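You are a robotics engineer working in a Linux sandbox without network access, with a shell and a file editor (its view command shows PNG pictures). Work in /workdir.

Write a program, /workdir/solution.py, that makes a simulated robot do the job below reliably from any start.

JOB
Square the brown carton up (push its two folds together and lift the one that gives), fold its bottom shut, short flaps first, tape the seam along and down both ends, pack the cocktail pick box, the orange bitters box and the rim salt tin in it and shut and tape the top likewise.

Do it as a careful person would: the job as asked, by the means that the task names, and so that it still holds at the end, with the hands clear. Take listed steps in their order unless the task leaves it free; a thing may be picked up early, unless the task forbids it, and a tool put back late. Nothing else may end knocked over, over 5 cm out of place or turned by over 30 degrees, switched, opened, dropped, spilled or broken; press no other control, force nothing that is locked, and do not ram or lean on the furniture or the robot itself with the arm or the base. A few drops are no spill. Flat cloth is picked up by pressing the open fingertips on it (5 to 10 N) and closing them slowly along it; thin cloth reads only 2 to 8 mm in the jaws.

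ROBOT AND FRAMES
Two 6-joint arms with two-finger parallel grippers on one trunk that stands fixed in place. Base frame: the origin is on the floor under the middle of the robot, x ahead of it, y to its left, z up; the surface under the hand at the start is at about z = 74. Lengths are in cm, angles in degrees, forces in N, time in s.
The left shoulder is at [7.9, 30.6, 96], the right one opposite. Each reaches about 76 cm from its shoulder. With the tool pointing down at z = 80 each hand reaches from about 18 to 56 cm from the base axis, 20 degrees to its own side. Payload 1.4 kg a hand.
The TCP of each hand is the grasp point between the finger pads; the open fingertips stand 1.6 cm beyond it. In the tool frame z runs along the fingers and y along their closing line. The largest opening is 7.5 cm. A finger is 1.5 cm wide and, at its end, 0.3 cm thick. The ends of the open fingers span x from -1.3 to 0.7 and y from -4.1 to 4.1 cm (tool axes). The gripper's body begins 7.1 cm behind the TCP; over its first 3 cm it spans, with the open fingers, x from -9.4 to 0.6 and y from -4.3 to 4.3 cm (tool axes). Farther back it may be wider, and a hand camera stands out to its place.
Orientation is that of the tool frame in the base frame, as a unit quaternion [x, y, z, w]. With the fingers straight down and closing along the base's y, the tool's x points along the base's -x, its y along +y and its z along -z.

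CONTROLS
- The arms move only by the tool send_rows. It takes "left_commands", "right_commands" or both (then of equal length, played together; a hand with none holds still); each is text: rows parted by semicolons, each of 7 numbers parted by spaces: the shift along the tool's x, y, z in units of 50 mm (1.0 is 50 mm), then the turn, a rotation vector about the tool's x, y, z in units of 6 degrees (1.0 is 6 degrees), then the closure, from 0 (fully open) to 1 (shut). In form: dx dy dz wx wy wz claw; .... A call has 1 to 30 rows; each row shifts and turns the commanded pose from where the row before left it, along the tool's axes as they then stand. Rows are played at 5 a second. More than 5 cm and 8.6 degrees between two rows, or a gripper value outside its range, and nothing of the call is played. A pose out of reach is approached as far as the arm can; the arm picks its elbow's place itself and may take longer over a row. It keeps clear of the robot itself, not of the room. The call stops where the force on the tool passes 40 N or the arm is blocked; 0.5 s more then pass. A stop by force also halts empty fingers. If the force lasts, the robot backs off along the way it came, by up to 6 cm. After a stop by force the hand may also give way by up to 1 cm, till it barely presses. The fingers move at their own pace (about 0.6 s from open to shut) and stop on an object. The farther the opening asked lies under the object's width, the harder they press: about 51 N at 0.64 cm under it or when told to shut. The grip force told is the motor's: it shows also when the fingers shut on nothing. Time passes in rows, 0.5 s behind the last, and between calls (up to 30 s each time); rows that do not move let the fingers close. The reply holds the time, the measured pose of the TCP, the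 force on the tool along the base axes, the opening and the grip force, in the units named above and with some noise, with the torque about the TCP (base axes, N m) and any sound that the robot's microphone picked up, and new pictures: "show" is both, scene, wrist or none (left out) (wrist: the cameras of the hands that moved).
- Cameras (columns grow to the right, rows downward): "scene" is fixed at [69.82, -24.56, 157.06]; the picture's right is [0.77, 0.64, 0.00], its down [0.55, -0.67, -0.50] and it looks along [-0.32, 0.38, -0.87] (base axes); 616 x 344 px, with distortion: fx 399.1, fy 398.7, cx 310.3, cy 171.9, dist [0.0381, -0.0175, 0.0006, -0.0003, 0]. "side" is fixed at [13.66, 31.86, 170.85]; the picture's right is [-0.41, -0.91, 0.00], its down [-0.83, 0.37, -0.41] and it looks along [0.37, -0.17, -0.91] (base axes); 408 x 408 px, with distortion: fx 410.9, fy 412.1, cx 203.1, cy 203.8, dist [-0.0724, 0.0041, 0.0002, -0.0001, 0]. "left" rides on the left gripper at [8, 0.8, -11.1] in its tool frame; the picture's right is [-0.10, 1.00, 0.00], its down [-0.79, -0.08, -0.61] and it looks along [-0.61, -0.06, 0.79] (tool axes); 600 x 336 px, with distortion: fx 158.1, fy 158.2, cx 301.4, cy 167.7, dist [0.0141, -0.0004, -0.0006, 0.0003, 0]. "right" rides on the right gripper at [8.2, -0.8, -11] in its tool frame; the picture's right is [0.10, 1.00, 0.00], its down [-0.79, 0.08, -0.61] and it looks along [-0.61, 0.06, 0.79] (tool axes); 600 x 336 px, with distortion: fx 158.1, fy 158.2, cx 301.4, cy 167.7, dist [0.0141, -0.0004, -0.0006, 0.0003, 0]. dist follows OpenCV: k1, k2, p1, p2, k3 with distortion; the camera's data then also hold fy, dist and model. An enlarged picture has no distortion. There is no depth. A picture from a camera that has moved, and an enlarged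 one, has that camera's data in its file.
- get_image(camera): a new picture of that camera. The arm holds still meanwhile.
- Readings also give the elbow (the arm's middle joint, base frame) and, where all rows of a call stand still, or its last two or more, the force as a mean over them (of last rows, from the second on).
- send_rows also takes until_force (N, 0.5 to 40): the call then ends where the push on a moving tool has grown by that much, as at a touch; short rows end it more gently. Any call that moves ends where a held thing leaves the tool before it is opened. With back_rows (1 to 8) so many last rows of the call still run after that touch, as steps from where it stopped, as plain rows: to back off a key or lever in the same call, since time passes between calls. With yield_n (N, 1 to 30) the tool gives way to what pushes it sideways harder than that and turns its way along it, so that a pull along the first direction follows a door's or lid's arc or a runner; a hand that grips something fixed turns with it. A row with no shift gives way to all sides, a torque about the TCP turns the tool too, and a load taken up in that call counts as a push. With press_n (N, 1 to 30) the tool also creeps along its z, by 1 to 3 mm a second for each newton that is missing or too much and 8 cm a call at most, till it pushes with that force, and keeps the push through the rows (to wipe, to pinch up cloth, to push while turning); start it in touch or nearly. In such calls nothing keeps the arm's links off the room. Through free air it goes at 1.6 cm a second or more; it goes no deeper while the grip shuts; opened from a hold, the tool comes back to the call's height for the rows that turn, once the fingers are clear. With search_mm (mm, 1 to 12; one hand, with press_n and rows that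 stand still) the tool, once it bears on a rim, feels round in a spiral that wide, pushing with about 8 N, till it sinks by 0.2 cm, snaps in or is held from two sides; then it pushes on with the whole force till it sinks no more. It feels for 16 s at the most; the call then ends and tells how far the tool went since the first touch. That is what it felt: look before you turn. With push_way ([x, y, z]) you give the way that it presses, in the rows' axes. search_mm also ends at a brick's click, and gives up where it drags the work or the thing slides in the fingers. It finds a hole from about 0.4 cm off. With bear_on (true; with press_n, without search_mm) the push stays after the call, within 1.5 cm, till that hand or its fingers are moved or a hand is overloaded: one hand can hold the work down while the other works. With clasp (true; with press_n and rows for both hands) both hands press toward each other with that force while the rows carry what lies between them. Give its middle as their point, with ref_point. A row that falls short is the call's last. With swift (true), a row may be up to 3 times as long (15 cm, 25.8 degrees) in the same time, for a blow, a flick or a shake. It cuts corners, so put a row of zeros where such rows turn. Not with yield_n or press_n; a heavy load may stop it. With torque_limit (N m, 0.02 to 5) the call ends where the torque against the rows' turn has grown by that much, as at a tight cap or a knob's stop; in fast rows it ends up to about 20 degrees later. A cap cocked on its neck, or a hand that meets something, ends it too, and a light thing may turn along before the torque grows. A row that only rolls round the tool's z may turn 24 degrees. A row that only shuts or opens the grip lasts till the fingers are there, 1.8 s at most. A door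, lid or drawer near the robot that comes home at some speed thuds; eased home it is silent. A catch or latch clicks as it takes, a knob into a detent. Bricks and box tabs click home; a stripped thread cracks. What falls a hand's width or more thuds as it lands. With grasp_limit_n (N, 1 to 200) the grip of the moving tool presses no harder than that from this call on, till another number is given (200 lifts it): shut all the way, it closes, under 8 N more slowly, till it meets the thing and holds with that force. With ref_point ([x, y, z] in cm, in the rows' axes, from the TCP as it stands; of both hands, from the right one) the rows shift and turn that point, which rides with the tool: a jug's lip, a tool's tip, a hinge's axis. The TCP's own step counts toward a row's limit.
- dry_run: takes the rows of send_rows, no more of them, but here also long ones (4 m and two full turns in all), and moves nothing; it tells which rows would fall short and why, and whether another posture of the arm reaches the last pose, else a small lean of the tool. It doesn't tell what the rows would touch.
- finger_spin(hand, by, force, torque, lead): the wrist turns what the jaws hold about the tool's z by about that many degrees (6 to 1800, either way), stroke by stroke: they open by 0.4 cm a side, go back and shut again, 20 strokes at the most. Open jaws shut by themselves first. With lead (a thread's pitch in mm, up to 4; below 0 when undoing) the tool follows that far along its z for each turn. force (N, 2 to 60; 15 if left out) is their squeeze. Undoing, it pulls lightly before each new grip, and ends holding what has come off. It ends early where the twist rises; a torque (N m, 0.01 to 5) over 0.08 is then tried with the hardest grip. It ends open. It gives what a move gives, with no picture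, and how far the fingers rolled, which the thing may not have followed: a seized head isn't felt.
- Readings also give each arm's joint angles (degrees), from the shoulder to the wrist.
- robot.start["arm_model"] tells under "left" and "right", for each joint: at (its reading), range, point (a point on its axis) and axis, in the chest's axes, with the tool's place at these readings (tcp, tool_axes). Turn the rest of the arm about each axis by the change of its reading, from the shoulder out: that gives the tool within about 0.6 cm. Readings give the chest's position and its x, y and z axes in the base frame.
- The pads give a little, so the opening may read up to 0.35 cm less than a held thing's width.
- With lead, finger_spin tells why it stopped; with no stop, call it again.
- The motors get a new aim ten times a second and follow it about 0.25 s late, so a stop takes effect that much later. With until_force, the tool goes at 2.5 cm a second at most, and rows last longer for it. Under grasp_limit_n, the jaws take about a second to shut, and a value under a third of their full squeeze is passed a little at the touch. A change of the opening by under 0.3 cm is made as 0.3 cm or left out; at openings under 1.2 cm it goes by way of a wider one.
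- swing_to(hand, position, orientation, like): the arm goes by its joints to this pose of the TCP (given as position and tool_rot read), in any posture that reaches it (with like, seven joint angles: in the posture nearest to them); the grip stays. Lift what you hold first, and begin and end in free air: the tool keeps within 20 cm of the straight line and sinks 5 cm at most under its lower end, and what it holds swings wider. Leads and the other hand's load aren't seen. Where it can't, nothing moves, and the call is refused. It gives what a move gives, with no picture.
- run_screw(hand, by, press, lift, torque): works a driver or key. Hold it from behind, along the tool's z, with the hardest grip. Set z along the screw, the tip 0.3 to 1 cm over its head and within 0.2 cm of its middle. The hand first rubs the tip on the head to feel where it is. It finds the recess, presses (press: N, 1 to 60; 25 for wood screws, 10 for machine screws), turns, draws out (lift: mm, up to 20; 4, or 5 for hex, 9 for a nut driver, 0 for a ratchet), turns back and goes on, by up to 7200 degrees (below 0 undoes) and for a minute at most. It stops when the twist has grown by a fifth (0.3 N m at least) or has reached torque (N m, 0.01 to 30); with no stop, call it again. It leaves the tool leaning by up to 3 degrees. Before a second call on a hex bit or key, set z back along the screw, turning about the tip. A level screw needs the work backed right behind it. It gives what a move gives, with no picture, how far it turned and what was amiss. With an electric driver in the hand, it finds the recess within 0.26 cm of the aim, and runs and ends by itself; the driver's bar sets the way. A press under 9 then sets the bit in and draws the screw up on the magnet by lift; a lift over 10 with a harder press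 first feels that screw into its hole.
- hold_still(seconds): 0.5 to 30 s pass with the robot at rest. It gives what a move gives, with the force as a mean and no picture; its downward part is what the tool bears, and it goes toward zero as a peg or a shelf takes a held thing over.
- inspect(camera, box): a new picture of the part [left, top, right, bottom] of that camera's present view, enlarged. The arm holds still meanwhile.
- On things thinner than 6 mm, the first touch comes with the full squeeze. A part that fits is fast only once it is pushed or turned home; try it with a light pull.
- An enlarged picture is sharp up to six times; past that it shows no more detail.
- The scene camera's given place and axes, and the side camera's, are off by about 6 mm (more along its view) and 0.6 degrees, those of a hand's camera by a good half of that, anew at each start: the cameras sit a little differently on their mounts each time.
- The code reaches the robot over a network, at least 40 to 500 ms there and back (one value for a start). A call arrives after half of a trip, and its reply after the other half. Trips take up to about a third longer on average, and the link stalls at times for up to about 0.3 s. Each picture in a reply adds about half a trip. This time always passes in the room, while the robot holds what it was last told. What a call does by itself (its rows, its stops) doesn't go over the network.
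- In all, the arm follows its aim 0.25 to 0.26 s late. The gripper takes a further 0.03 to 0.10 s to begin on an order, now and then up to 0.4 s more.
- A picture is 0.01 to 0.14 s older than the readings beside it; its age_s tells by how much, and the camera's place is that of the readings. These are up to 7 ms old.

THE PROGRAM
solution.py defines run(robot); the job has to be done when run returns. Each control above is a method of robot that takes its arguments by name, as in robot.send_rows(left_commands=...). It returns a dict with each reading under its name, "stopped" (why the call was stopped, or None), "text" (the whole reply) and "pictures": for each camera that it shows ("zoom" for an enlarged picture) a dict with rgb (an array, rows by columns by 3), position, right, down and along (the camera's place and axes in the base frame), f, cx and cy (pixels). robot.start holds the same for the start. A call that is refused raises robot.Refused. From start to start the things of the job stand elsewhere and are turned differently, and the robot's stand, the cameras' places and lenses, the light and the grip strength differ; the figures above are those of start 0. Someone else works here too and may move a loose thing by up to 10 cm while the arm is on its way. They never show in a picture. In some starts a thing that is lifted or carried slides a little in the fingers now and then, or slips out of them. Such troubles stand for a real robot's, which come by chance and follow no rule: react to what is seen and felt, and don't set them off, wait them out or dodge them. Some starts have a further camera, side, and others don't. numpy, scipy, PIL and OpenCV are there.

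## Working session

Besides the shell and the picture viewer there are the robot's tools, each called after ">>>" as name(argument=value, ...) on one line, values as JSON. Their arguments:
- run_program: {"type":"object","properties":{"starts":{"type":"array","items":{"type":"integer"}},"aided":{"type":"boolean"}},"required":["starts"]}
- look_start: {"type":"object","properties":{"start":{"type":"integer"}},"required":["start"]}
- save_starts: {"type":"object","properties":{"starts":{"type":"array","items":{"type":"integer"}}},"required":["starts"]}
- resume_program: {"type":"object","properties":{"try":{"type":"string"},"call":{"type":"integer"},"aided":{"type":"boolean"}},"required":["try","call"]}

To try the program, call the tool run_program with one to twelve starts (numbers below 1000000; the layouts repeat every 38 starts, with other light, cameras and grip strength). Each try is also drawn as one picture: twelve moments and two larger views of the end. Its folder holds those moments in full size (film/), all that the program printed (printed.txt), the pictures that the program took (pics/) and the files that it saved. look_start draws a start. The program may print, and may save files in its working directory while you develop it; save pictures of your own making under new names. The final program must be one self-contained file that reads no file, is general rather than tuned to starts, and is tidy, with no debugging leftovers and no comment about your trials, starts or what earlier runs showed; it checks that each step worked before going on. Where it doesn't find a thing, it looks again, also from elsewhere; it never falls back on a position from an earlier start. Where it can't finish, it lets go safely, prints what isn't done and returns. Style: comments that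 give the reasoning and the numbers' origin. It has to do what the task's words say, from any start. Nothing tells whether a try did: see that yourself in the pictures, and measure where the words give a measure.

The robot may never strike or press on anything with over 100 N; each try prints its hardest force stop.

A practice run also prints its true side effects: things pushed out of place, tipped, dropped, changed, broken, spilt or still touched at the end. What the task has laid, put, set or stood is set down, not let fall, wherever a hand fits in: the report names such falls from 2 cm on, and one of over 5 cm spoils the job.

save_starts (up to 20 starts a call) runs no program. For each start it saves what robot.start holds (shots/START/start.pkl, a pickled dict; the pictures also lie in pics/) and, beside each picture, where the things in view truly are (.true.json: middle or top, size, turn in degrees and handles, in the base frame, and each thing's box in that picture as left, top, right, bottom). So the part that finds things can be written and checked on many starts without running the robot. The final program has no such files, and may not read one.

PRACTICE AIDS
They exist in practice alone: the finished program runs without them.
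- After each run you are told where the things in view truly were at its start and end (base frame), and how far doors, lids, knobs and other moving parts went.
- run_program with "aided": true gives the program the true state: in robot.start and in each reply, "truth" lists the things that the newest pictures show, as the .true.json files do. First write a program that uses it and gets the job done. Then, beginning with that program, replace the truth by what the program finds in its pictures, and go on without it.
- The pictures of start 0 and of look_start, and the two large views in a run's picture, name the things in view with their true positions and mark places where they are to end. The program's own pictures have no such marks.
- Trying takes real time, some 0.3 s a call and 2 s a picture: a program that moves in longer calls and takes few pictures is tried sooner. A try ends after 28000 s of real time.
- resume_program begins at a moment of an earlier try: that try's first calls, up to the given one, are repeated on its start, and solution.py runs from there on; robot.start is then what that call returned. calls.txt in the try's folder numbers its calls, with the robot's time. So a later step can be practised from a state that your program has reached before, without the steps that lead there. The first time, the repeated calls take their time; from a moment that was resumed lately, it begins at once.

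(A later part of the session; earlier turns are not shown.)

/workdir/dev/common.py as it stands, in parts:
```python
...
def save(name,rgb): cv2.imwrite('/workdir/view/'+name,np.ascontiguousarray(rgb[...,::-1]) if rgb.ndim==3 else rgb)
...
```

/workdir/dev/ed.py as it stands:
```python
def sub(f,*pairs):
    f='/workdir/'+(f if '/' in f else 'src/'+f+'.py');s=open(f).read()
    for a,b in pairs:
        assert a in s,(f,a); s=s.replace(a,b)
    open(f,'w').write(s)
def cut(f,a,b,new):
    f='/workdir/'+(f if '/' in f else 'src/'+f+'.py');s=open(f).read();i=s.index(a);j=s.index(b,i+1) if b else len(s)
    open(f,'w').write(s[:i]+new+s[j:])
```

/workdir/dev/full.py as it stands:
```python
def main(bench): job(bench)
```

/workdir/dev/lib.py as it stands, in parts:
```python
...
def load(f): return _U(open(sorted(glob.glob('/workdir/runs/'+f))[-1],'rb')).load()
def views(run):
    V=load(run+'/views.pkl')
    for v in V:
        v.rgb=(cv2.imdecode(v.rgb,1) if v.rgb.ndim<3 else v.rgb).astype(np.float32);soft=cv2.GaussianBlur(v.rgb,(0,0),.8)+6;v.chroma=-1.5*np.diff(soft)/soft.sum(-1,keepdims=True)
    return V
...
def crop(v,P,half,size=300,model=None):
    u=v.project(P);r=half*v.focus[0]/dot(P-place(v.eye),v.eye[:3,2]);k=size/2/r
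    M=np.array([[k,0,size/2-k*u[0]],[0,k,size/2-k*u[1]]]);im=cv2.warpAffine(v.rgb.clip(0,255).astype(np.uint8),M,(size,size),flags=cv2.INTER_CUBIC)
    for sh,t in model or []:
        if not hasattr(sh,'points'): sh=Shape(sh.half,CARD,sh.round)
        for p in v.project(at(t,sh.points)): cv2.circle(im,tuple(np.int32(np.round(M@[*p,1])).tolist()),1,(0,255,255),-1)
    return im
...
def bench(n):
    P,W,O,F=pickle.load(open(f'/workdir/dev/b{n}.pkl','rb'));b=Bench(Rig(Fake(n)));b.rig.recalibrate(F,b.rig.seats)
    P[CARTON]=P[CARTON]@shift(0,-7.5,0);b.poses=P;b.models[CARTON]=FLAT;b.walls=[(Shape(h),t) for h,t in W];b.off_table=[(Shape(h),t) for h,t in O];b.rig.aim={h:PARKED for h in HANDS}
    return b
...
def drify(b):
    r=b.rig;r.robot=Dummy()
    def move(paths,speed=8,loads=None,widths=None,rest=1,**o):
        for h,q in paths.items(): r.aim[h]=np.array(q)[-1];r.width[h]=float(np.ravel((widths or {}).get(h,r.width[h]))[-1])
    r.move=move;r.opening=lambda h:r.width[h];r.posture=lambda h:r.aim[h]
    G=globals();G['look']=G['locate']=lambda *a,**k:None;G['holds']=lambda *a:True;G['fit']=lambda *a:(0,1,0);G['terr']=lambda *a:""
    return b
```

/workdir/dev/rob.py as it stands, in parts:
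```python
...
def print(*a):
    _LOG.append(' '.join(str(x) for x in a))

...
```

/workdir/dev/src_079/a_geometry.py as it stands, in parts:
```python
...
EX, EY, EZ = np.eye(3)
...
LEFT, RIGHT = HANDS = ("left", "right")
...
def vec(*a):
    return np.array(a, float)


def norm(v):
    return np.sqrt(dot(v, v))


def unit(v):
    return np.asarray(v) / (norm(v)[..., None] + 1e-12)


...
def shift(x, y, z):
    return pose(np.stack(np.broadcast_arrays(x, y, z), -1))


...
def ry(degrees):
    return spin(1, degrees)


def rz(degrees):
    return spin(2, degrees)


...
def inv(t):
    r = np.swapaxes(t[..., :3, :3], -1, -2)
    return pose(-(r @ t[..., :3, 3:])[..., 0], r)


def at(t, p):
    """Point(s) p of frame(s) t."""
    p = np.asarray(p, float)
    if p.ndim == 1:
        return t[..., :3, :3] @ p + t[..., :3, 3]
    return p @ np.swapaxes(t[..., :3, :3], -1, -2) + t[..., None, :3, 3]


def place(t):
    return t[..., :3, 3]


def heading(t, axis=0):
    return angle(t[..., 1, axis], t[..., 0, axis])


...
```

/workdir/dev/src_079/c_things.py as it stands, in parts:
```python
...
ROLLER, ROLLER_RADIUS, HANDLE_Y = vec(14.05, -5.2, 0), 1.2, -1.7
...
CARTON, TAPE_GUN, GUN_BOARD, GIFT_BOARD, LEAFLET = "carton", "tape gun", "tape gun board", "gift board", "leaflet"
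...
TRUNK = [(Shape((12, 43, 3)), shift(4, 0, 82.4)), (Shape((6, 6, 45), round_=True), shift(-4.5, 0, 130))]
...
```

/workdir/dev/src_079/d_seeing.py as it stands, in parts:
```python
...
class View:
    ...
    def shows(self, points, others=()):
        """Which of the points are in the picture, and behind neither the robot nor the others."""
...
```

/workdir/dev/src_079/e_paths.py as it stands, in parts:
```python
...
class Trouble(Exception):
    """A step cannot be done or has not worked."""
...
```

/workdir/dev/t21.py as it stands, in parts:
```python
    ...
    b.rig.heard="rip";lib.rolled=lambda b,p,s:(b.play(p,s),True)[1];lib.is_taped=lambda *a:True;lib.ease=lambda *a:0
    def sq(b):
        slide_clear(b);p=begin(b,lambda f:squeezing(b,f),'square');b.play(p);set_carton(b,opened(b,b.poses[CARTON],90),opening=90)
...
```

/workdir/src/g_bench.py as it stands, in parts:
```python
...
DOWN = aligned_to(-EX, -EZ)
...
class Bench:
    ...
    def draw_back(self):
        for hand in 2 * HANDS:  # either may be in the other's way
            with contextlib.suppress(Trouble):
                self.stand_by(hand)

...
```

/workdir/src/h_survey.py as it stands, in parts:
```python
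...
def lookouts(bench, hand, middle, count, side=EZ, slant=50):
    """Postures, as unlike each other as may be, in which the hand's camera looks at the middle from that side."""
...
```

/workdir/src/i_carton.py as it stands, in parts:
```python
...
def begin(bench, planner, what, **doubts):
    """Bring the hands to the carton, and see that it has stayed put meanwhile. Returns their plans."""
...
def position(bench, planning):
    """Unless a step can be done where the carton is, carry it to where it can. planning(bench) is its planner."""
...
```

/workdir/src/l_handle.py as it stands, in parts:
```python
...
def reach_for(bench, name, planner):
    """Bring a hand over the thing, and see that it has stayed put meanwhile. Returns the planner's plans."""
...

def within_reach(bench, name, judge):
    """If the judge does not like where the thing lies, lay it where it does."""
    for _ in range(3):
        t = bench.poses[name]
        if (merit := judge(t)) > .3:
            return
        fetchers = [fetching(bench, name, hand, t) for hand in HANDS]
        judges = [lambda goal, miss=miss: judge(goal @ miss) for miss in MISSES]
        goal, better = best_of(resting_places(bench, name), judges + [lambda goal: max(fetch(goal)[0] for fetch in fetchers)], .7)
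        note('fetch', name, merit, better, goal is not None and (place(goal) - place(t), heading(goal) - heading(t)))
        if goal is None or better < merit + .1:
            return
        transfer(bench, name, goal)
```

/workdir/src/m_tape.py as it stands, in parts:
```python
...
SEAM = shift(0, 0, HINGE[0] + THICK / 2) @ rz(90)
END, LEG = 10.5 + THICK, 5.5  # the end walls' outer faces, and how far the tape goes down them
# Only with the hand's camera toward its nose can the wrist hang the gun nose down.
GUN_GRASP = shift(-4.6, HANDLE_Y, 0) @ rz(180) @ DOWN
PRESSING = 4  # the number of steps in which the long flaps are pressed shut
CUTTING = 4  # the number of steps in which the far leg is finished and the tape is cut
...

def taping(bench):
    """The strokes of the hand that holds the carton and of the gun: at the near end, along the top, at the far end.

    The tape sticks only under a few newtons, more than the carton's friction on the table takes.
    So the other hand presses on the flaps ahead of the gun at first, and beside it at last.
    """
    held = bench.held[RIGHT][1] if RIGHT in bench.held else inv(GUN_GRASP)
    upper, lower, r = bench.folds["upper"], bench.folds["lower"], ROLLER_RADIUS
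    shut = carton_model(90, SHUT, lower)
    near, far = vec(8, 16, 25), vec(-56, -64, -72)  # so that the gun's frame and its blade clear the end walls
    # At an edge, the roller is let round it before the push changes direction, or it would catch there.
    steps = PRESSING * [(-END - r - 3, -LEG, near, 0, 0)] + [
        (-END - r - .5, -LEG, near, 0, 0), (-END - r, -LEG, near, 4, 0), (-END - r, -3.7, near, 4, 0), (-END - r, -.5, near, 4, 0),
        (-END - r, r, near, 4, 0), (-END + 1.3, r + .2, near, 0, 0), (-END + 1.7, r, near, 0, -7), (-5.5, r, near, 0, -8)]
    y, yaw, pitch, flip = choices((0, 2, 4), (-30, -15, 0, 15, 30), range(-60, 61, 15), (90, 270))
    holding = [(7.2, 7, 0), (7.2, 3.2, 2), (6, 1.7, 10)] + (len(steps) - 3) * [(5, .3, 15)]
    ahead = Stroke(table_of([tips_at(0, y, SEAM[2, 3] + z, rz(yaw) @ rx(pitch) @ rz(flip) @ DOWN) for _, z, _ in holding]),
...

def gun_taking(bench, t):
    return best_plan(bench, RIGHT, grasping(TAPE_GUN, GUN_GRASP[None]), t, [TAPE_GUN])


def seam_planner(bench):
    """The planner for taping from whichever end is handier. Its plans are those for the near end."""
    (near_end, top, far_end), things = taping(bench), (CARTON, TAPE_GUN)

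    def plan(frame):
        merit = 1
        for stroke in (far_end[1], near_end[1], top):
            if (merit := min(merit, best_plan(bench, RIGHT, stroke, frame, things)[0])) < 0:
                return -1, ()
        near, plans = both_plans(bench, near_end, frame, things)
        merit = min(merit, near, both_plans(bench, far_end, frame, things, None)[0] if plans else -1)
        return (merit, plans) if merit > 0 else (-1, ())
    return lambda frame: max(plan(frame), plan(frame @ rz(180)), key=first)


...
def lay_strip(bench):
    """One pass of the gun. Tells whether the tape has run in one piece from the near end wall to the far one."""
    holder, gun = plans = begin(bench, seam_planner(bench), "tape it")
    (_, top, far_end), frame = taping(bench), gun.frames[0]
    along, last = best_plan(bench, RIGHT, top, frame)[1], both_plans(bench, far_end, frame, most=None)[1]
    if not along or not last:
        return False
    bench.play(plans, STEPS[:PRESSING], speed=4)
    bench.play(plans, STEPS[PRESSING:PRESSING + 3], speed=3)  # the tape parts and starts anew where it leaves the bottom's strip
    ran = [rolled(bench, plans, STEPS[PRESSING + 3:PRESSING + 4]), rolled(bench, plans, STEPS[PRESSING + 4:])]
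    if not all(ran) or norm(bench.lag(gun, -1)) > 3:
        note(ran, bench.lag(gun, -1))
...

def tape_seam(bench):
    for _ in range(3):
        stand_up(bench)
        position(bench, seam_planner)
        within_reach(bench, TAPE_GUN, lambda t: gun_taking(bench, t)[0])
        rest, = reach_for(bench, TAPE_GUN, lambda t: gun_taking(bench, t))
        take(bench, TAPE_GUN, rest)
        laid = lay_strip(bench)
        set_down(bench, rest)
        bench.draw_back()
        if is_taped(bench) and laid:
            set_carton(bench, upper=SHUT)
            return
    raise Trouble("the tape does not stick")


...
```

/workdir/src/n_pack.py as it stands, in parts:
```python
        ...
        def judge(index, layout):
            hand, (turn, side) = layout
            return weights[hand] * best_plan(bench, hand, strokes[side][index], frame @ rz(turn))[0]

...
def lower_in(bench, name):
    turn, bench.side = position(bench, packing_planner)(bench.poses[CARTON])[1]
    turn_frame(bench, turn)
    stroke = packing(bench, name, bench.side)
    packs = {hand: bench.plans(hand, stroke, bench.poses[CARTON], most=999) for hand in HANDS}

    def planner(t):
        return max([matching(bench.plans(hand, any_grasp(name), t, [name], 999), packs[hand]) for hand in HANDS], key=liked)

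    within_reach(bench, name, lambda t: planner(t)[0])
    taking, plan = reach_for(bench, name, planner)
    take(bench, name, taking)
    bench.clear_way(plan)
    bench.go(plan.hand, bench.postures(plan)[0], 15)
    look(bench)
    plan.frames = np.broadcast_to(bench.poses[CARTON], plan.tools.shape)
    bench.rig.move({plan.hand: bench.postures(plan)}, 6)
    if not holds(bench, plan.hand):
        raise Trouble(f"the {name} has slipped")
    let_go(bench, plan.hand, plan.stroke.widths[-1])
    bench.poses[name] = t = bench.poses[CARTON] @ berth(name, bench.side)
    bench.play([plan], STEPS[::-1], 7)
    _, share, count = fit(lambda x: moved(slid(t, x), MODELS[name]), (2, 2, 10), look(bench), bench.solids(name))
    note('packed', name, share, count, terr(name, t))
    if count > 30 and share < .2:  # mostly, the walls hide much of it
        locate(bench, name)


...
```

View /workdir/view/p.png

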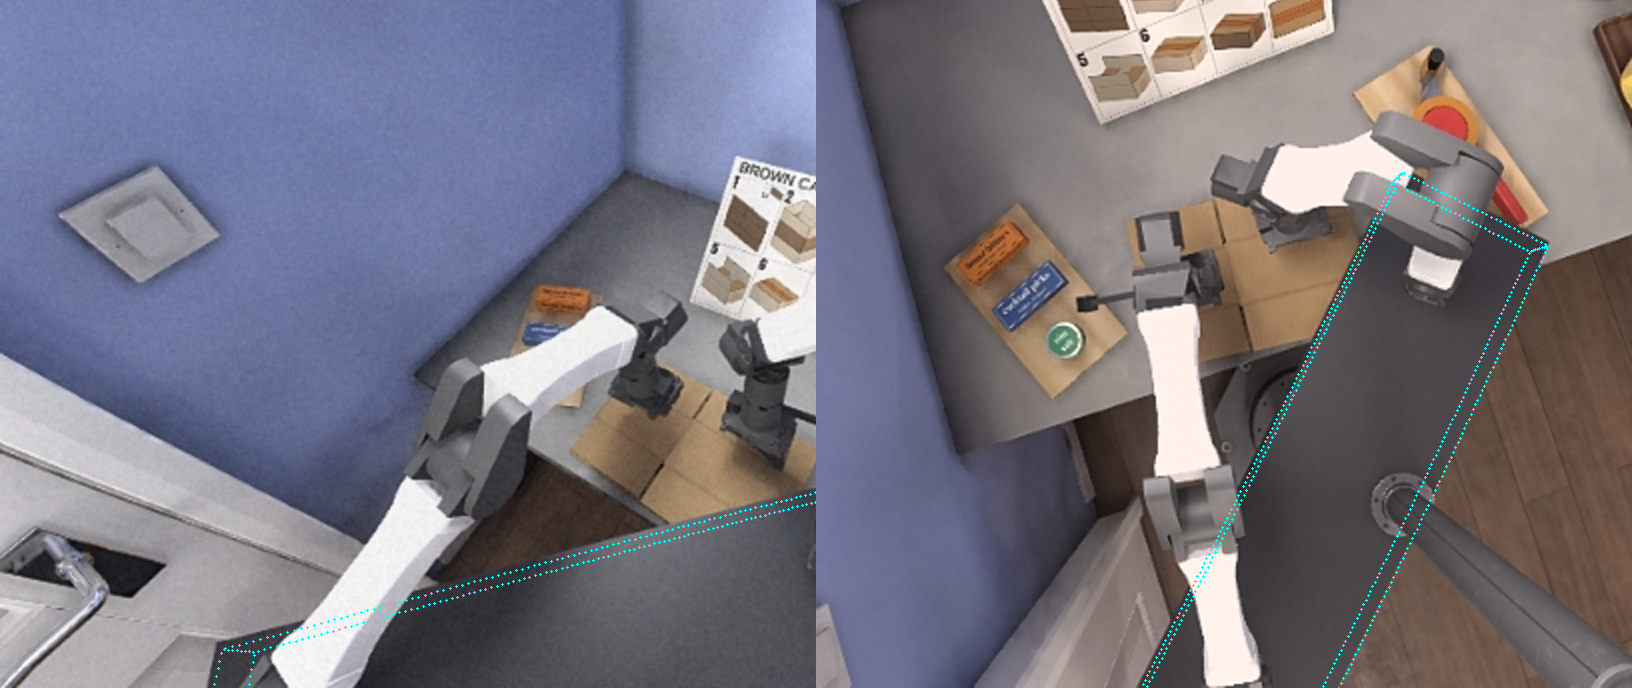

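```bash
cd /workdir/dev && cat > t56.py <<'EOF'
from lib import *
C=[]
for run in ('079_start41','079_start66','079_start60'):
  for v in views(run)[::1]:
    for y in (-40,-20,0,20):
        P=vec(16,y,83);d=place(v.eye)-P
        if unit(d)[0]>.4 and v.shows(P+np.outer((-3,0,3),EY)).all(): C.append((unit(d)[0]*v.focus[0]/norm(d),v,P))
C.sort(key=lambda c:-c[0]);ims=[]
for s,v,P in C[:40:10]:
    print(v.camera,place(v.eye),P);ims.append(crop(v,P,14,380,TRUNK[:1]))
save('p.png',np.hstack(ims))
EOF
python3 t56.py
```

```text
Traceback (most recent call last):
  File "/workdir/dev/t56.py", line 11, in <module>
    save('p.png',np.hstack(ims))
                 ~~~~~~~~~^^^^^
ValueError: need at least one array to concatenate
```

View /workdir/view/p.png

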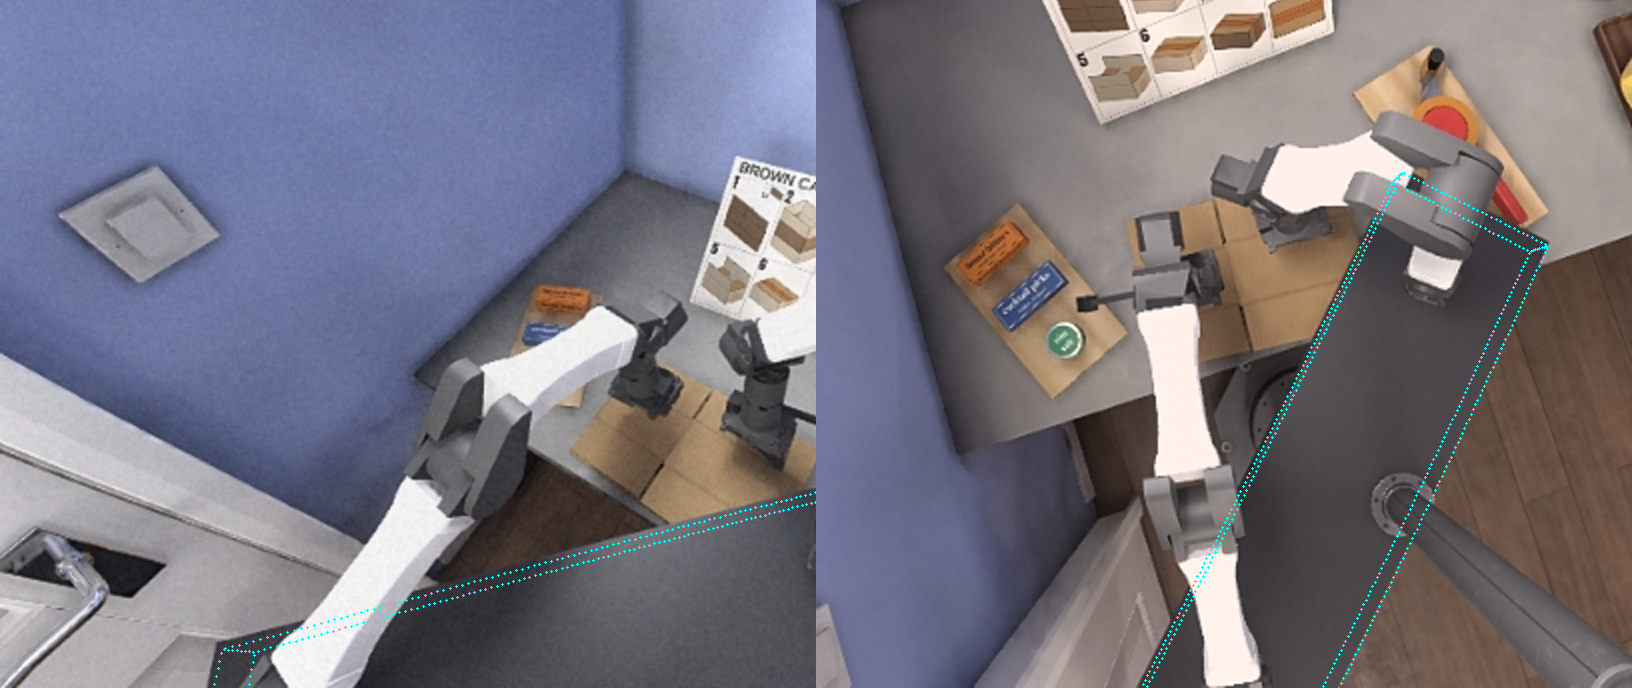

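```bash
cd /workdir/dev && sed -i 's/P=vec(16,y,83)/P=vec(16.6,y,83)/' t56.py && python3 t56.py
```

```text
left [40.67  2.91 87.3 ] [16.6  0.  83. ]
left [45.21 -5.08 87.39] [ 16.6 -20.   83. ]
left [ 45.    -4.41 102.56] [16.6  0.  83. ]
right [ 28.43 -34.5   96.38] [ 16.6 -20.   83. ]
```

View /workdir/view/p.png

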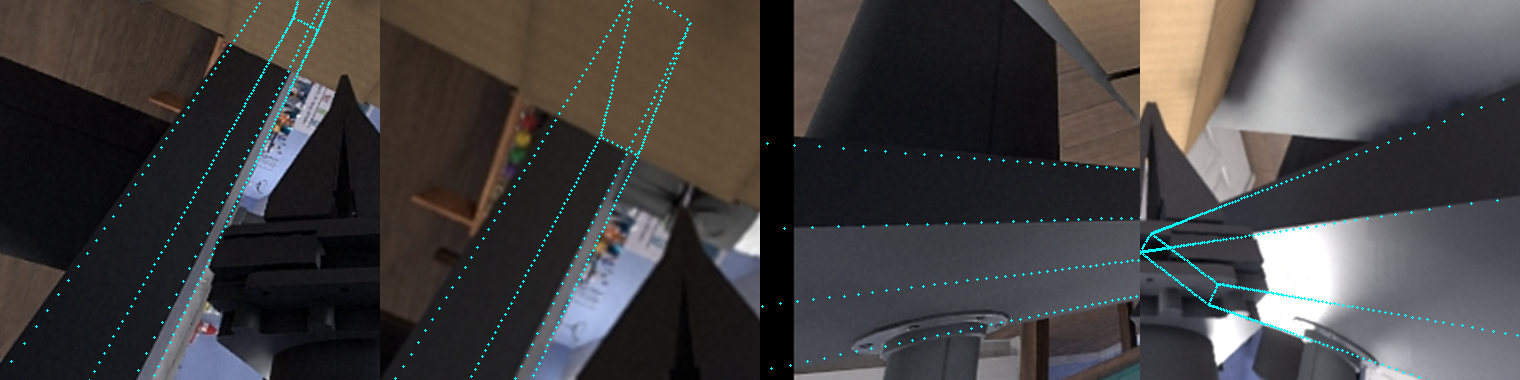

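```bash
cd /workdir/dev && python3 - <<'EOF'
import json,glob
f=sorted(glob.glob('/workdir/shots/9/*true.json')+glob.glob('/workdir/shots/9/pics/*true.json'));print(f[-1])
T=json.load(open(f[-1]));T=T if isinstance(T,list) else T.get('things',T)
for t in T:
    if 'carton ' not in t['name']: print(str(t)[:200])
EOF
grep -n "LEAFLET" ../src/c_things.py | cut -c1-260
cat > t57.py <<'EOF'
from lib import *
from collections import defaultdict
D=defaultdict(float)
for run in sorted(glob.glob('/workdir/runs/0[4-7]*')):
    try: calls,_=pickle.load(open(run+'/calls.pkl','rb'))
    except: continue
    P=defaultdict(list)
    for n,k,r in calls:
        for t in r.get('truth',[]):
            if 'carton ' not in t['name'] and 'centre' in t: P[t['name']].append(t['centre'])
    for k,v in P.items(): D[k]=max(D[k],float(np.ptp(v,axis=0).max()))
print({k:round(v,1) for k,v in D.items()})
EOF
python3 t57.py
```

```text
/workdir/shots/9/pics/000_side.true.json
{'name': 'brown carton', 'centre': [26.5, -16.3, 74.2], 'size': [21.0, 10.1, 0.4], 'yaw': -139.0, 'tilt': 0, 'foot_top_z': [74.0, 74.3]}
{'name': 'cocktail pick box', 'centre': [48.6, -1.2, 76.0], 'size': [12.0, 4.5, 2.2], 'yaw': 33.0, 'tilt': 0, 'foot_top_z': [74.9, 77.1], 'box': [102, 217, 144, 242]}
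{'name': 'orange bitters box', 'centre': [43.7, 6.4, 76.9], 'size': [11.0, 4.0, 4.0], 'yaw': 33.0, 'tilt': 0, 'foot_top_z': [74.9, 78.9], 'box': [102, 256, 155, 280]}
{'name': 'rim salt tin', 'centre': [53.7, -9.0, 76.8], 'size': [5.5, 5.5, 3.8], 'yaw': 33.0, 'tilt': 0, 'foot_top_z': [74.9, 78.7], 'box': [116, 174, 143, 203]}
{'name': 'gift board', 'centre': [48.9, -1.6, 74.4], 'size': [16.0, 28.0, 0.9], 'yaw': 33.0, 'tilt': 0, 'foot_top_z': [74.0, 74.9], 'box': [94, 170, 165, 293]}
125:CARTON, TAPE_GUN, GUN_BOARD, GIFT_BOARD, LEAFLET = "carton", "tape gun", "tape gun board", "gift board", "leaflet"
132:    LEAFLET: [(Shape((.5, 22, 14.1)), shift(9.65 + 4.4 * side, 0, 13.2) @ ry(-20 * side)) for side in (-1, 1)],
{'brown carton': 35.9, 'cocktail pick box': 57.8, 'orange bitters box': 55.1, 'rim salt tin': 49.1, 'red tape gun': 57.5, 'tape gun board': 6.1, 'gift board': 5.9, 'yellow glass cloth': 0.0, 'walnut tray': 0.0, 'red t-shirt': 0.0, 'serving slate': 0.0}
```

```bash
cd /workdir/dev && cat > t57.py <<'EOF'
"""things that moved with no hand near"""
from lib import *
for run in sorted(sum((glob.glob('/workdir/runs/'+r+'_*') for r in sys.argv[1:]),[])):
    try: calls,_=pickle.load(open(run+'/calls.pkl','rb'))
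    except: continue
    last={};out=[];H=[]
    for n,k,r in calls:
        if 'left_position' in r: H.append((n,r['left_position'],r['right_position']))
        for t in r.get('truth',[]):
            nm=t['name']
            if 'carton ' in nm or 'centre' not in t: continue
            if nm in last:
                m,c=last[nm];d=vec(*t['centre'])-c
                if norm(d)>1.5:
                    P=np.array([p for i,*ps in H if i>=m for p in ps] or [[0,0,0]])
                    near=min(norm(P-c).min(),norm(P-t['centre']).min())
                    if 'board' in nm or near>(26 if 'carton' in nm else 8): out.append('%d %s %s near %d'%(n,nm[-9:],d.round(0),near))
            last[nm]=n,t['centre']
    if out: print(run[-11:],*out[:3],sep='; ')
EOF
python3 t57.py '0[4-7]?'
```

```text
/048_start0; 252  tape gun [-1.  3.  0.] near 8; 254  tape gun [-2.  6.  1.] near 8; 255  tape gun [-1.  5.  0.] near 8
/049_start0; 264  tape gun [-1.  7.  2.] near 8; 266  tape gun [-2.  7. -0.] near 8
/050_start0; 250  tape gun [-2.  1. -1.] near 8; 253  tape gun [-6.  4. -3.] near 9; 255  tape gun [-11.   5.  -0.] near 9
/051_start0; 249  tape gun [-9.  5.  4.] near 8; 250  tape gun [-2.  1.  0.] near 8; 253  tape gun [-10.   6.   3.] near 8
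/054_start0; 446  pick box [-0. -2.  0.] near 8; 446 tters box [-0. -2.  0.] near 11; 446  salt tin [-0. -2.  0.] near 9
/055_start0; 475  pick box [7. 2. 0.] near 11; 475 tters box [ 4. -0.  0.] near 8; 518  pick box [6. 2. 0.] near 13
/056_start0; 459  pick box [-1. -2.  0.] near 9; 459 tters box [-0. -2.  0.] near 11; 474  salt tin [-0. -2.  0.] near 9
/058_start0; 499  pick box [-2.  0.  0.] near 11; 499 tters box [-2.  0.  0.] near 9; 499  salt tin [-2.  0.  0.] near 11
/059_start0; 512  pick box [ 8. -7.  0.] near 12; 513  pick box [ 2. -2.  0.] near 11; 516 tters box [  8. -11.   0.] near 10
/060_start6; 136  pick box [1. 5. 0.] near 14; 136 tters box [-1.  3.  0.] near 21; 136  salt tin [2. 7. 0.] near 10
/062_start2; 454 wn carton [2. 1. 0.] near 26
/066_start8; 109 wn carton [1. 2. 1.] near 30
069_start10; 87 wn carton [-0.  4.  0.] near 26; 87  salt tin [0. 2. 0.] near 44
069_start18; 184  tape gun [ 0. -3.  0.] near 13
/069_start4; 255  tape gun [ 0. -2.  0.] near 15; 255 gun board [ 0. -2.  0.] near 19; 365  tape gun [ 0. -2.  0.] near 17
071_start18; 101 wn carton [-6.  7.  0.] near 27
/072_start0; 302  tape gun [-3.  1. -1.] near 9; 307  tape gun [-9.  3.  1.] near 8; 308  tape gun [-12.   4.  -1.] near 9
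075_start21; 556  pick box [-1.  0. -2.] near 9; 569  pick box [ 2. -3.  1.] near 8; 569 tters box [ 1. -3.  1.] near 9
075_start27; 302  tape gun [-1.  3.  0.] near 8; 309  tape gun [-2.  1. -1.] near 9; 315  tape gun [-9.  2.  1.] near 8
075_start29; 1017  pick box [-2. -1.  0.] near 20; 1017 tters box [-2. -2.  0.] near 18; 1205  pick box [ 5. -0.  1.] near 10
075_start30; 648  pick box [-2.  5.  0.] near 17; 648 tters box [-2.  5.  0.] near 13; 648  salt tin [-2.  5.  0.] near 17
075_start31; 577  pick box [-1. -3.  0.] near 9; 578  pick box [ 0.  0. -2.] near 8; 580 tters box [ 6. -6.  0.] near 8
078_start26; 565  pick box [-1. -0.  1.] near 11; 565 tters box [1. 1. 1.] near 9; 565  salt tin [ 2. -1.  1.] near 9
078_start30; 797 tters box [-1. -0.  2.] near 11; 797  salt tin [-2.  1.  1.] near 8; 799 tters box [ 1.  0. -2.] near 11
078_start33; 559  pick box [ 1. -1.  0.] near 14; 602  pick box [-1. -0. -2.] near 9; 605 tters box [ 2. -0.  0.] near 9
078_start36; 619  pick box [-2. -2.  1.] near 8; 621  pick box [-1.  0. -2.] near 9; 634  pick box [4. 0. 2.] near 10
078_start37; 296  tape gun [-8.  2.  1.] near 8; 297  tape gun [-12.   2.  -0.] near 8; 298  tape gun [-11.   2.  -4.] near 8
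079_start41; 683  pick box [-2.  2.  0.] near 10; 683 tters box [ 0. -2.  1.] near 11; 683  salt tin [3. 2. 1.] near 9
079_start54; 629  pick box [-2. -2. -0.] near 8; 643 tters box [-3. -1.  1.] near 8; 657  pick box [0. 3. 1.] near 10
079_start55; 744  pick box [ 5. -3.  1.] near 11; 744 tters box [ 1. -5.  1.] near 9; 744  salt tin [-1. -2.  1.] near 9
079_start60; 870  pick box [ 3. -1.  1.] near 11; 870 tters box [ 2. -2.  2.] near 11; 870  salt tin [ 1. -1.  1.] near 8
079_start63; 674  pick box [-1.  1.  1.] near 9; 759 tters box [1. 2. 1.] near 8
079_start66; 357  tape gun [-0.  0. -5.] near 8; 648  pick box [-8. -4.  0.] near 8; 691 tters box [-4.  5.  1.] near 10
079_start69; 598  pick box [-4. -4.  0.] near 8
079_start70; 562  pick box [ 4. -0.  2.] near 9; 562 tters box [ 4. -0.  1.] near 9; 563  pick box [-1.  0. -2.] near 8
```

```bash
cd /workdir/dev && cat > e_tmp.py <<'EOF'
from ed import *
sub('m_tape',('''GUN_GRASP = shift(-4.6, HANDLE_Y, 0) @ rz(180) @ DOWN
''','''# Held square, the gun tapes in the most places; the hand reaches farther if it leans.
GUN_GRASPS = shift(-4.6, HANDLE_Y, 0) @ ry(vec(0, 15, -15)) @ rz(180) @ DOWN
'''),
('def taping(bench):','def taping(bench, held):'),
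('''    held = bench.held[RIGHT][1] if RIGHT in bench.held else inv(GUN_GRASP)
''',''),
('def gun_taking(bench, t):','def gun_taking(bench, grasp, t):'),('GUN_GRASP[None]','grasp[None]'),
('def seam_planner(bench):','def seam_planner(held, bench):'),
('things = taping(bench), (','things = taping(bench, held), ('),
('''    holder, gun = plans = begin(bench, seam_planner(bench), "tape it")
    (_, top, far_end), frame = taping(bench), gun''','''    held = bench.held[RIGHT][1]
    holder, gun = plans = begin(bench, seam_planner(held, bench), "tape it")
    (_, top, far_end), frame = taping(bench, held), gun'''),
('''        position(bench, seam_planner)
        within_reach(bench, TAPE_GUN, lambda t: gun_taking(bench, t)[0])
        rest, = reach_for(bench, TAPE_GUN, lambda t: gun_taking(bench, t))
''','''        rest, = reach_for(bench, TAPE_GUN, lay_out(bench))
'''),
('''def tape_seam(bench):''','''def lay_out(bench):
    """Bring the carton and the gun to places that suit one way of holding the gun. Returns the planner for taking it so."""
    for grasp in GUN_GRASPS:
        taking = functools.partial(gun_taking, bench, grasp)
        if position(bench, functools.partial(seam_planner, inv(grasp)))(bench.poses[CARTON])[1]:
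            within_reach(bench, TAPE_GUN, taking)
            if taking(bench.poses[TAPE_GUN])[1]:
                return taking
    raise Trouble("there is no room for taping")


def tape_seam(bench):'''))
sub('l_handle',('''def within_reach(bench, name, judge):
    """If the judge does not like where the thing lies, lay it where it does."""''','''def within_reach(bench, name, planner):
    """If the planner cannot well take the thing where it lies, lay it where it can."""'''),
('(merit := judge(t))','(merit := planner(t)[0])'),('judge(goal @ miss)','planner(goal @ miss)[0]'))
sub('n_pack',('within_reach(bench, name, lambda t: planner(t)[0])','within_reach(bench, name, planner)'))
sub('dev/R',('inv(GUN_GRASP)','inv(GUN_GRASPS[0])'))
sub('dev/t21.py',("    def sq(b):","    if os.environ.get('N'):\n        for k in (GIFT_BOARD,*GOODS): b.poses[k]=shift(2,2.2,0)@b.poses[k]\n    def sq(b):"))
EOF
python3 e_tmp.py;  (N=1 V=1 timeout 560 python3 t21.py 0 9 > /tmp/a.txt 2>&1; V=1 timeout 560 python3 t21.py 0 12 >> /tmp/a.txt 2>&1 & N=1 V=1 timeout 560 python3 t21.py 0 35 > /tmp/b.txt 2>&1; wait); cut -c1-950 /tmp/a.txt /tmp/b.txt
```

```text
9 slide -1.79 .62 20.96 -21.38 81.85 35  -28.2  81.85 11.19|slide .42|<1 8s>|pos -1 .69 35 -18 102 52|<2 16s>|pos -1 .74 41 -18 122 102|fetch gun -1 .87 0 0 0 19.99|<3 20s>|pos -1 1 38 -18 102 122|<4 22s>|pos .29 .50 32 -9 32 102|pos -1 .50 32 -9 32 67|fetch cocktail pick box .23 .20 False|<5 79s>|<6 80s>|pos .33 .65 32 -15 122 32|pos -1 .65 32 -15 122 47|<7 83s>|<8 85s>|pos -1 .77 36.5 -14 116 122|<9 92s>|<10 92s> 92s
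12 slide -1 1 37.4 20.11 81.85 38  21  81.85 -30.0|slide 1|<1 1s>|pos -1 .69 32 27 -164 106|pos -1 .69 32 27 -164 151|<2 8s>|pos -1 .80 46 11.3 163 -164|fetch gun -1 .20 False|fetch gun -1 .20 False|pos -1 .65 45.4 9.2 152 163|fetch gun -1 .20 False|TTHERE IS NO ROOM FOR TAPING lay_out<tape_seam 48s
35 slide -1.79 .45 21.8 -24.06 81.85 33.5 -27  81.85 10.0|slide .52|<1 12s>|pos -1 1 35 -21 65 65|pos -1 .69 35 -21 115 65|<2 19s>|pos -1 .20 False|pos -1 .41 33.5 -10.5 113 115|pos .41 .41 33.5 -10.5 113 113|fetch gun -1 .20 False|pos -1 .25 44 -27 73 113|pos .25 .25 44 -27 73 73|fetch gun -1 .20 False|TTHERE IS NO ROOM FOR TAPING lay_out<tape_seam 120s
```

```bash
cd /workdir/dev && cat > t58.py <<'EOF'
from lib import *
import lib
for run in ('079_start41','079_start54','079_start55','079_start60','079_start69'):
  for cp in ('s4','s10'):
    b=drify(load(f'{run}/cp_{cp}_*.pkl'));b.snags=[];b.draw_back();out=[];t0=time.time()
    for turn in (0,180):
        face=b.poses[CARTON]@rz(turn)@SEAM@shift(END,0,0)@ry(90);m=at(face,3*EX)
        out.append([len(lookouts(b,h,m,2,face[:3,2],s)) for s in (55,74) for h in HANDS])
    print(run[-2:],cp,place(b.poses[CARTON]).round(),round(heading(b.poses[CARTON],1)),face[:3,2].round(1),out,round(time.time()-t0))
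EOF
python3 t58.py
```

```text
41 s4 [ 44. -18.  87.] 139 [ 0.7 -0.7  0. ] [[2, 2, 2, 2], [0, 0, 0, 2]] 2
41 s10 [ 41. -18.  79.] -64 [-0.4  0.9  0. ] [[0, 2, 0, 2], [2, 2, 2, 2]] 2
54 s4 [38. 15. 87.] -4 [-1.   0.1  0. ] [[0, 0, 0, 2], [2, 2, 2, 2]] 2
54 s10 [38. 15. 79.] 175 [ 1.  -0.1  0. ] [[2, 2, 2, 2], [0, 1, 0, 2]] 2
55 s4 [37. -5. 87.] 120 [ 0.5 -0.9  0. ] [[2, 0, 2, 2], [0, 2, 0, 2]] 2
55 s10 [35. -9. 79.] 108 [ 0.3 -1.   0. ] [[2, 0, 2, 0], [0, 2, 0, 2]] 2
60 s4 [50.  6. 87.] 155 [ 0.9 -0.4  0. ] [[2, 2, 2, 2], [0, 2, 0, 2]] 2
60 s10 [49.  4. 79.] 110 [ 0.3 -0.9  0. ] [[2, 0, 2, 2], [0, 2, 0, 2]] 2
69 s4 [44.  3. 87.] 146 [ 0.8 -0.6  0. ] [[2, 2, 2, 2], [0, 2, 0, 2]] 2
69 s10 [41. -0. 79.] 147 [ 0.8 -0.5  0. ] [[2, 2, 2, 2], [0, 2, 0, 2]] 2
```

```bash
cd /workdir/dev && ./B full.py
```

```text
(no output)
```

>>> run_program(starts=[38,39,40,42,43,44,45,46,48,49,51,52], aided=true)

```text
start 38: the program ran to its end; ended at 1455 s after 665 calls; force stops 0; side effects: none; picture: runs/080_start38/film.png
truly, at the start (base frame, cm): brown carton middle [41.3, 12.3, 74.2], turned -105.0 degrees; cocktail pick box middle [41.1, 44.8, 76.0], turned -141.0 degrees; brown carton inside top [37.0, 13.5, 81.8], turned -105.0 degrees; orange bitters box middle [46.7, 37.8, 76.9], turned -141.0 degrees; rim salt tin middle [35.3, 52.0, 76.8], turned -141.0 degrees; brown carton back bottom flap middle [28.8, 0.1, 75.1], turned to 0.0 degrees (shut 90.0, open 0.0); brown carton right bottom flap middle [28.4, -2.9, 74.4], turned to -0.0 degrees (shut 90.0, open 0.0); brown carton back wall middle [37.4, -2.2, 75.1], turned to 178.0 degrees (shut 90.0, open 0.0); brown carton right wall middle [36.6, -5.1, 74.4], turned to 2.0 degrees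 (shut 90.0, open 0.0); brown carton front bottom flap middle [32.7, 14.6, 74.2], turned to 0.0 degrees (shut 90.0, open 0.0); brown carton back top flap middle [46.0, -4.5, 75.1], turned to 0.0 degrees (shut 90.0, open 0.0); brown carton left bottom flap middle [33.9, 17.4, 74.8], turned to 0.0 degrees (shut 90.0, open 0.0); brown carton right top flap middle [44.8, -7.3, 74.4], turned to -0.0 degrees (shut 90.0, open 0.0); brown carton left wall middle [42.1, 15.2, 74.8], turned to 2.0 degrees (shut 90.0, open 0.0); brown carton front top flap middle [49.9, 10.0, 74.2], turned to 0.0 degrees (shut 90.0, open 0.0); gift board middle [40.8, 45.2, 74.4], turned -141.0 degrees
truly, at the end (base frame, cm): brown carton middle [53.7, 13.4, 79.2], turned -37.0 degrees; brown carton left top flap middle [43.9, 11.2, 83.9], turned to 90.0 degrees (shut 90.0, open 0.0); brown carton left wall middle [40.8, 13.4, 79.2], turned to 87.5 degrees (shut 90.0, open 0.0); brown carton back top flap middle [47.3, 3.7, 84.3], turned to 90.3 degrees (shut 90.0, open 0.0); brown carton front top flap middle [51.4, 10.3, 84.3], turned to 90.3 degrees (shut 90.0, open 0.0); brown carton back wall middle [45.0, 0.7, 79.2], turned to 92.5 degrees (shut 90.0, open 0.0); brown carton right top flap middle [54.8, 2.8, 83.9], turned to 90.1 degrees (shut 90.0, open 0.0); red tape gun middle [45.9, -30.0, 77.8], turned -17.0 degrees; brown carton back bottom flap middle [47.3, 3.7, 74.2], turned to 90.0 degrees (shut 90.0, open 0.0); tape gun board middle [46.1, -29.9, 74.4], turned -107.0 degrees; gift board middle [40.8, 45.2, 74.4], turned -141.0 degrees; brown carton right wall middle [57.9, 0.6, 79.2], turned to 87.5 degrees (shut 90.0, open 0.0)
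truly, parts that move: brown carton back bottom flap turns from 90 (shut) to 0 (open) degrees: 0 at the start, 0 to 90.5 on the way, 90 at the end; brown carton right bottom flap turns from 90 (shut) to 0 (open) degrees: -0 at the start, -0 to 155.5 on the way, 89.7 at the end; brown carton back wall turns from 90 (shut) to 0 (open) degrees: 178 at the start, 45 to 178 on the way, 92.5 at the end; brown carton right wall turns from 90 (shut) to 0 (open) degrees: 2 at the start, 2 to 135 on the way, 87.5 at the end; brown carton front bottom flap turns from 90 (shut) to 0 (open) degrees: 0 at the start, 0 to 90.4 on the way, 90 at the end; brown carton back top flap turns from 90 (shut) to 0 (open) degrees: 0 at the start, -0.1 to 90.4 on the way, 90.3 at the end; brown carton left bottom flap turns from 90 (shut) to 0 (open) degrees: 0 at the start, 0 to 154.7 on the way, 89.7 at the end; brown carton right top flap turns from 90 (shut) to 0 (open) degrees: -0 at the start, -0 to 148.9 on the way, 90.1 at the end

start 39: the program ran to its end; ended at 1512 s after 723 calls; force stops 0; side effects: none; picture: runs/080_start39/film.png
truly, at the start (base frame, cm): brown carton middle [35.2, 8.2, 74.2], turned -91.0 degrees; cocktail pick box middle [42.6, 41.6, 76.0], turned -11.0 degrees; brown carton inside top [30.8, 8.3, 81.8], turned -91.0 degrees; orange bitters box middle [44.4, 50.4, 76.9], turned -11.0 degrees; rim salt tin middle [40.8, 32.5, 76.8], turned -11.0 degrees; brown carton front bottom flap middle [26.3, 8.4, 74.2], turned to 0.0 degrees (shut 90.0, open 0.0); brown carton left bottom flap middle [26.8, 11.4, 74.8], turned to 0.0 degrees (shut 90.0, open 0.0); brown carton back bottom flap middle [26.0, -6.6, 75.1], turned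 to 0.0 degrees (shut 90.0, open 0.0); brown carton left wall middle [35.3, 11.2, 74.8], turned to 2.0 degrees (shut 90.0, open 0.0); brown carton back wall middle [34.9, -6.8, 75.1], turned to 178.0 degrees (shut 90.0, open 0.0); brown carton left top flap middle [43.8, 11.0, 74.8], turned to 0.0 degrees (shut 90.0, open 0.0); brown carton front top flap middle [44.1, 8.0, 74.2], turned to 0.0 degrees (shut 90.0, open 0.0); brown carton back top flap middle [43.8, -7.0, 75.1], turned to 0.0 degrees (shut 90.0, open 0.0); gift board middle [42.5, 41.1, 74.4], turned -11.0 degrees; red tape gun middle [39.9, -32.6, 77.8], turned 6.0 degrees; tape gun board middle [40.3, -32.9, 74.4], turned -84.0 degrees
truly, at the end (base frame, cm): brown carton middle [47.9, 6.3, 79.2], turned -36.0 degrees; brown carton left top flap middle [38.2, 4.1, 83.9], turned to 90.0 degrees (shut 90.0, open 0.0); brown carton left wall middle [35.0, 6.2, 79.2], turned to 87.5 degrees (shut 90.0, open 0.0); brown carton back top flap middle [41.6, -3.4, 84.3], turned to 90.2 degrees (shut 90.0, open 0.0); brown carton back wall middle [39.3, -6.5, 79.2], turned to 92.5 degrees (shut 90.0, open 0.0); brown carton front top flap middle [45.6, 3.2, 84.3], turned to 90.3 degrees (shut 90.0, open 0.0); brown carton right top flap middle [49.1, -4.3, 83.9], turned to 90.0 degrees (shut 90.0, open 0.0); red tape gun middle [39.9, -32.4, 77.8], turned 6.0 degrees; tape gun board middle [40.3, -32.9, 74.4], turned -84.0 degrees; brown carton right wall middle [52.2, -6.4, 79.2], turned to 87.5 degrees (shut 90.0, open 0.0); gift board middle [42.5, 41.1, 74.4], turned -11.0 degrees
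truly, parts that move: brown carton front bottom flap turns from 90 (shut) to 0 (open) degrees: 0 at the start, 0 to 90.4 on the way, 90 at the end; brown carton left bottom flap turns from 90 (shut) to 0 (open) degrees: 0 at the start, 0 to 153.5 on the way, 89.7 at the end; brown carton back bottom flap turns from 90 (shut) to 0 (open) degrees: 0 at the start, 0 to 90.4 on the way, 90 at the end; brown carton left wall turns from 90 (shut) to 0 (open) degrees: 2 at the start, 2 to 135 on the way, 87.5 at the end; brown carton back wall turns from 90 (shut) to 0 (open) degrees: 178 at the start, 45 to 178 on the way, 92.5 at the end; brown carton left top flap turns from 90 (shut) to 0 (open) degrees: 0 at the start, 0 to 119.5 on the way, 90 at the end; brown carton front top flap turns from 90 (shut) to 0 (open) degrees: 0 at the start, -0.4 to 90.4 on the way, 90.3 at the end; brown carton back top flap turns from 90 (shut) to 0 (open) degrees: 0 at the start, -2.5 to 90.3 on the way, 90.2 at the end

start 40: the program ran to its end; ended at 1360 s after 694 calls; force stops 1, the hardest at 53 N; side effects: none; picture: runs/080_start40/film.png
truly, at the start (base frame, cm): brown carton middle [37.1, 4.4, 74.2], turned -74.0 degrees; cocktail pick box middle [53.5, 39.4, 76.0], turned 143.0 degrees; brown carton inside top [32.8, 3.2, 81.8], turned -74.0 degrees; orange bitters box middle [48.2, 32.1, 76.9], turned 143.0 degrees; rim salt tin middle [59.1, 46.9, 76.8], turned 143.0 degrees; brown carton left bottom flap middle [28.1, 5.0, 74.8], turned to 0.0 degrees (shut 90.0, open 0.0); brown carton front bottom flap middle [28.5, 2.0, 74.2], turned to 0.0 degrees (shut 90.0, open 0.0); brown carton left wall middle [36.3, 7.3, 74.8], turned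 to 2.0 degrees (shut 90.0, open 0.0); brown carton back bottom flap middle [32.7, -12.5, 75.1], turned to 0.0 degrees (shut 90.0, open 0.0); brown carton back wall middle [41.2, -10.0, 75.1], turned to 178.0 degrees (shut 90.0, open 0.0); brown carton left top flap middle [44.4, 9.6, 74.8], turned to 0.0 degrees (shut 90.0, open 0.0); brown carton right bottom flap middle [33.9, -15.3, 74.4], turned to -0.0 degrees (shut 90.0, open 0.0); brown carton front top flap middle [45.6, 6.8, 74.2], turned to 0.0 degrees (shut 90.0, open 0.0); brown carton right wall middle [42.0, -12.9, 74.4], turned to 2.0 degrees (shut 90.0, open 0.0); brown carton back top flap middle [49.7, -7.6, 75.1], turned to 0.0 degrees (shut 90.0, open 0.0); gift board middle [53.8, 39.8, 74.4], turned 143.0 degrees
truly, at the end (base frame, cm): brown carton middle [37.7, -0.4, 79.2], turned 158.0 degrees; brown carton right top flap middle [34.5, 9.1, 83.9], turned to 90.0 degrees (shut 90.0, open 0.0); brown carton right wall middle [31.0, 10.7, 79.2], turned to 91.9 degrees (shut 90.0, open 0.0); brown carton back top flap middle [42.6, 10.1, 84.3], turned to 90.3 degrees (shut 90.0, open 0.0); brown carton front top flap middle [39.2, 3.1, 84.3], turned to 90.2 degrees (shut 90.0, open 0.0); brown carton back wall middle [44.0, 13.6, 79.2], turned to 88.1 degrees (shut 90.0, open 0.0); brown carton left top flap middle [47.3, 4.1, 83.9], turned to 90.1 degrees (shut 90.0, open 0.0); brown carton left wall middle [50.8, 2.5, 79.2], turned to 91.9 degrees (shut 90.0, open 0.0); red tape gun middle [45.5, -35.2, 77.8], turned 10.0 degrees; tape gun board middle [46.0, -35.3, 74.4], turned -80.0 degrees
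truly, parts that move: brown carton left bottom flap turns from 90 (shut) to 0 (open) degrees: 0 at the start, 0 to 152.5 on the way, 89.7 at the end; brown carton front bottom flap turns from 90 (shut) to 0 (open) degrees: 0 at the start, -17.6 to 90.4 on the way, 90 at the end; brown carton left wall turns from 90 (shut) to 0 (open) degrees: 2 at the start, 2 to 135 on the way, 91.9 at the end; brown carton back bottom flap turns from 90 (shut) to 0 (open) degrees: 0 at the start, -1.5 to 90.4 on the way, 90 at the end; brown carton back wall turns from 90 (shut) to 0 (open) degrees: 178 at the start, 45 to 178 on the way, 88.1 at the end; brown carton left top flap turns from 90 (shut) to 0 (open) degrees: 0 at the start, 0 to 149.1 on the way, 90.1 at the end; brown carton right bottom flap turns from 90 (shut) to 0 (open) degrees: -0 at the start, -0 to 153.7 on the way, 89.7 at the end; brown carton front top flap turns from 90 (shut) to 0 (open) degrees: 0 at the start, -3.4 to 90.3 on the way, 90.2 at the end

start 42: the program ran to its end; ended at 1486 s after 660 calls; force stops 0; side effects: none; picture: runs/080_start42/film.png
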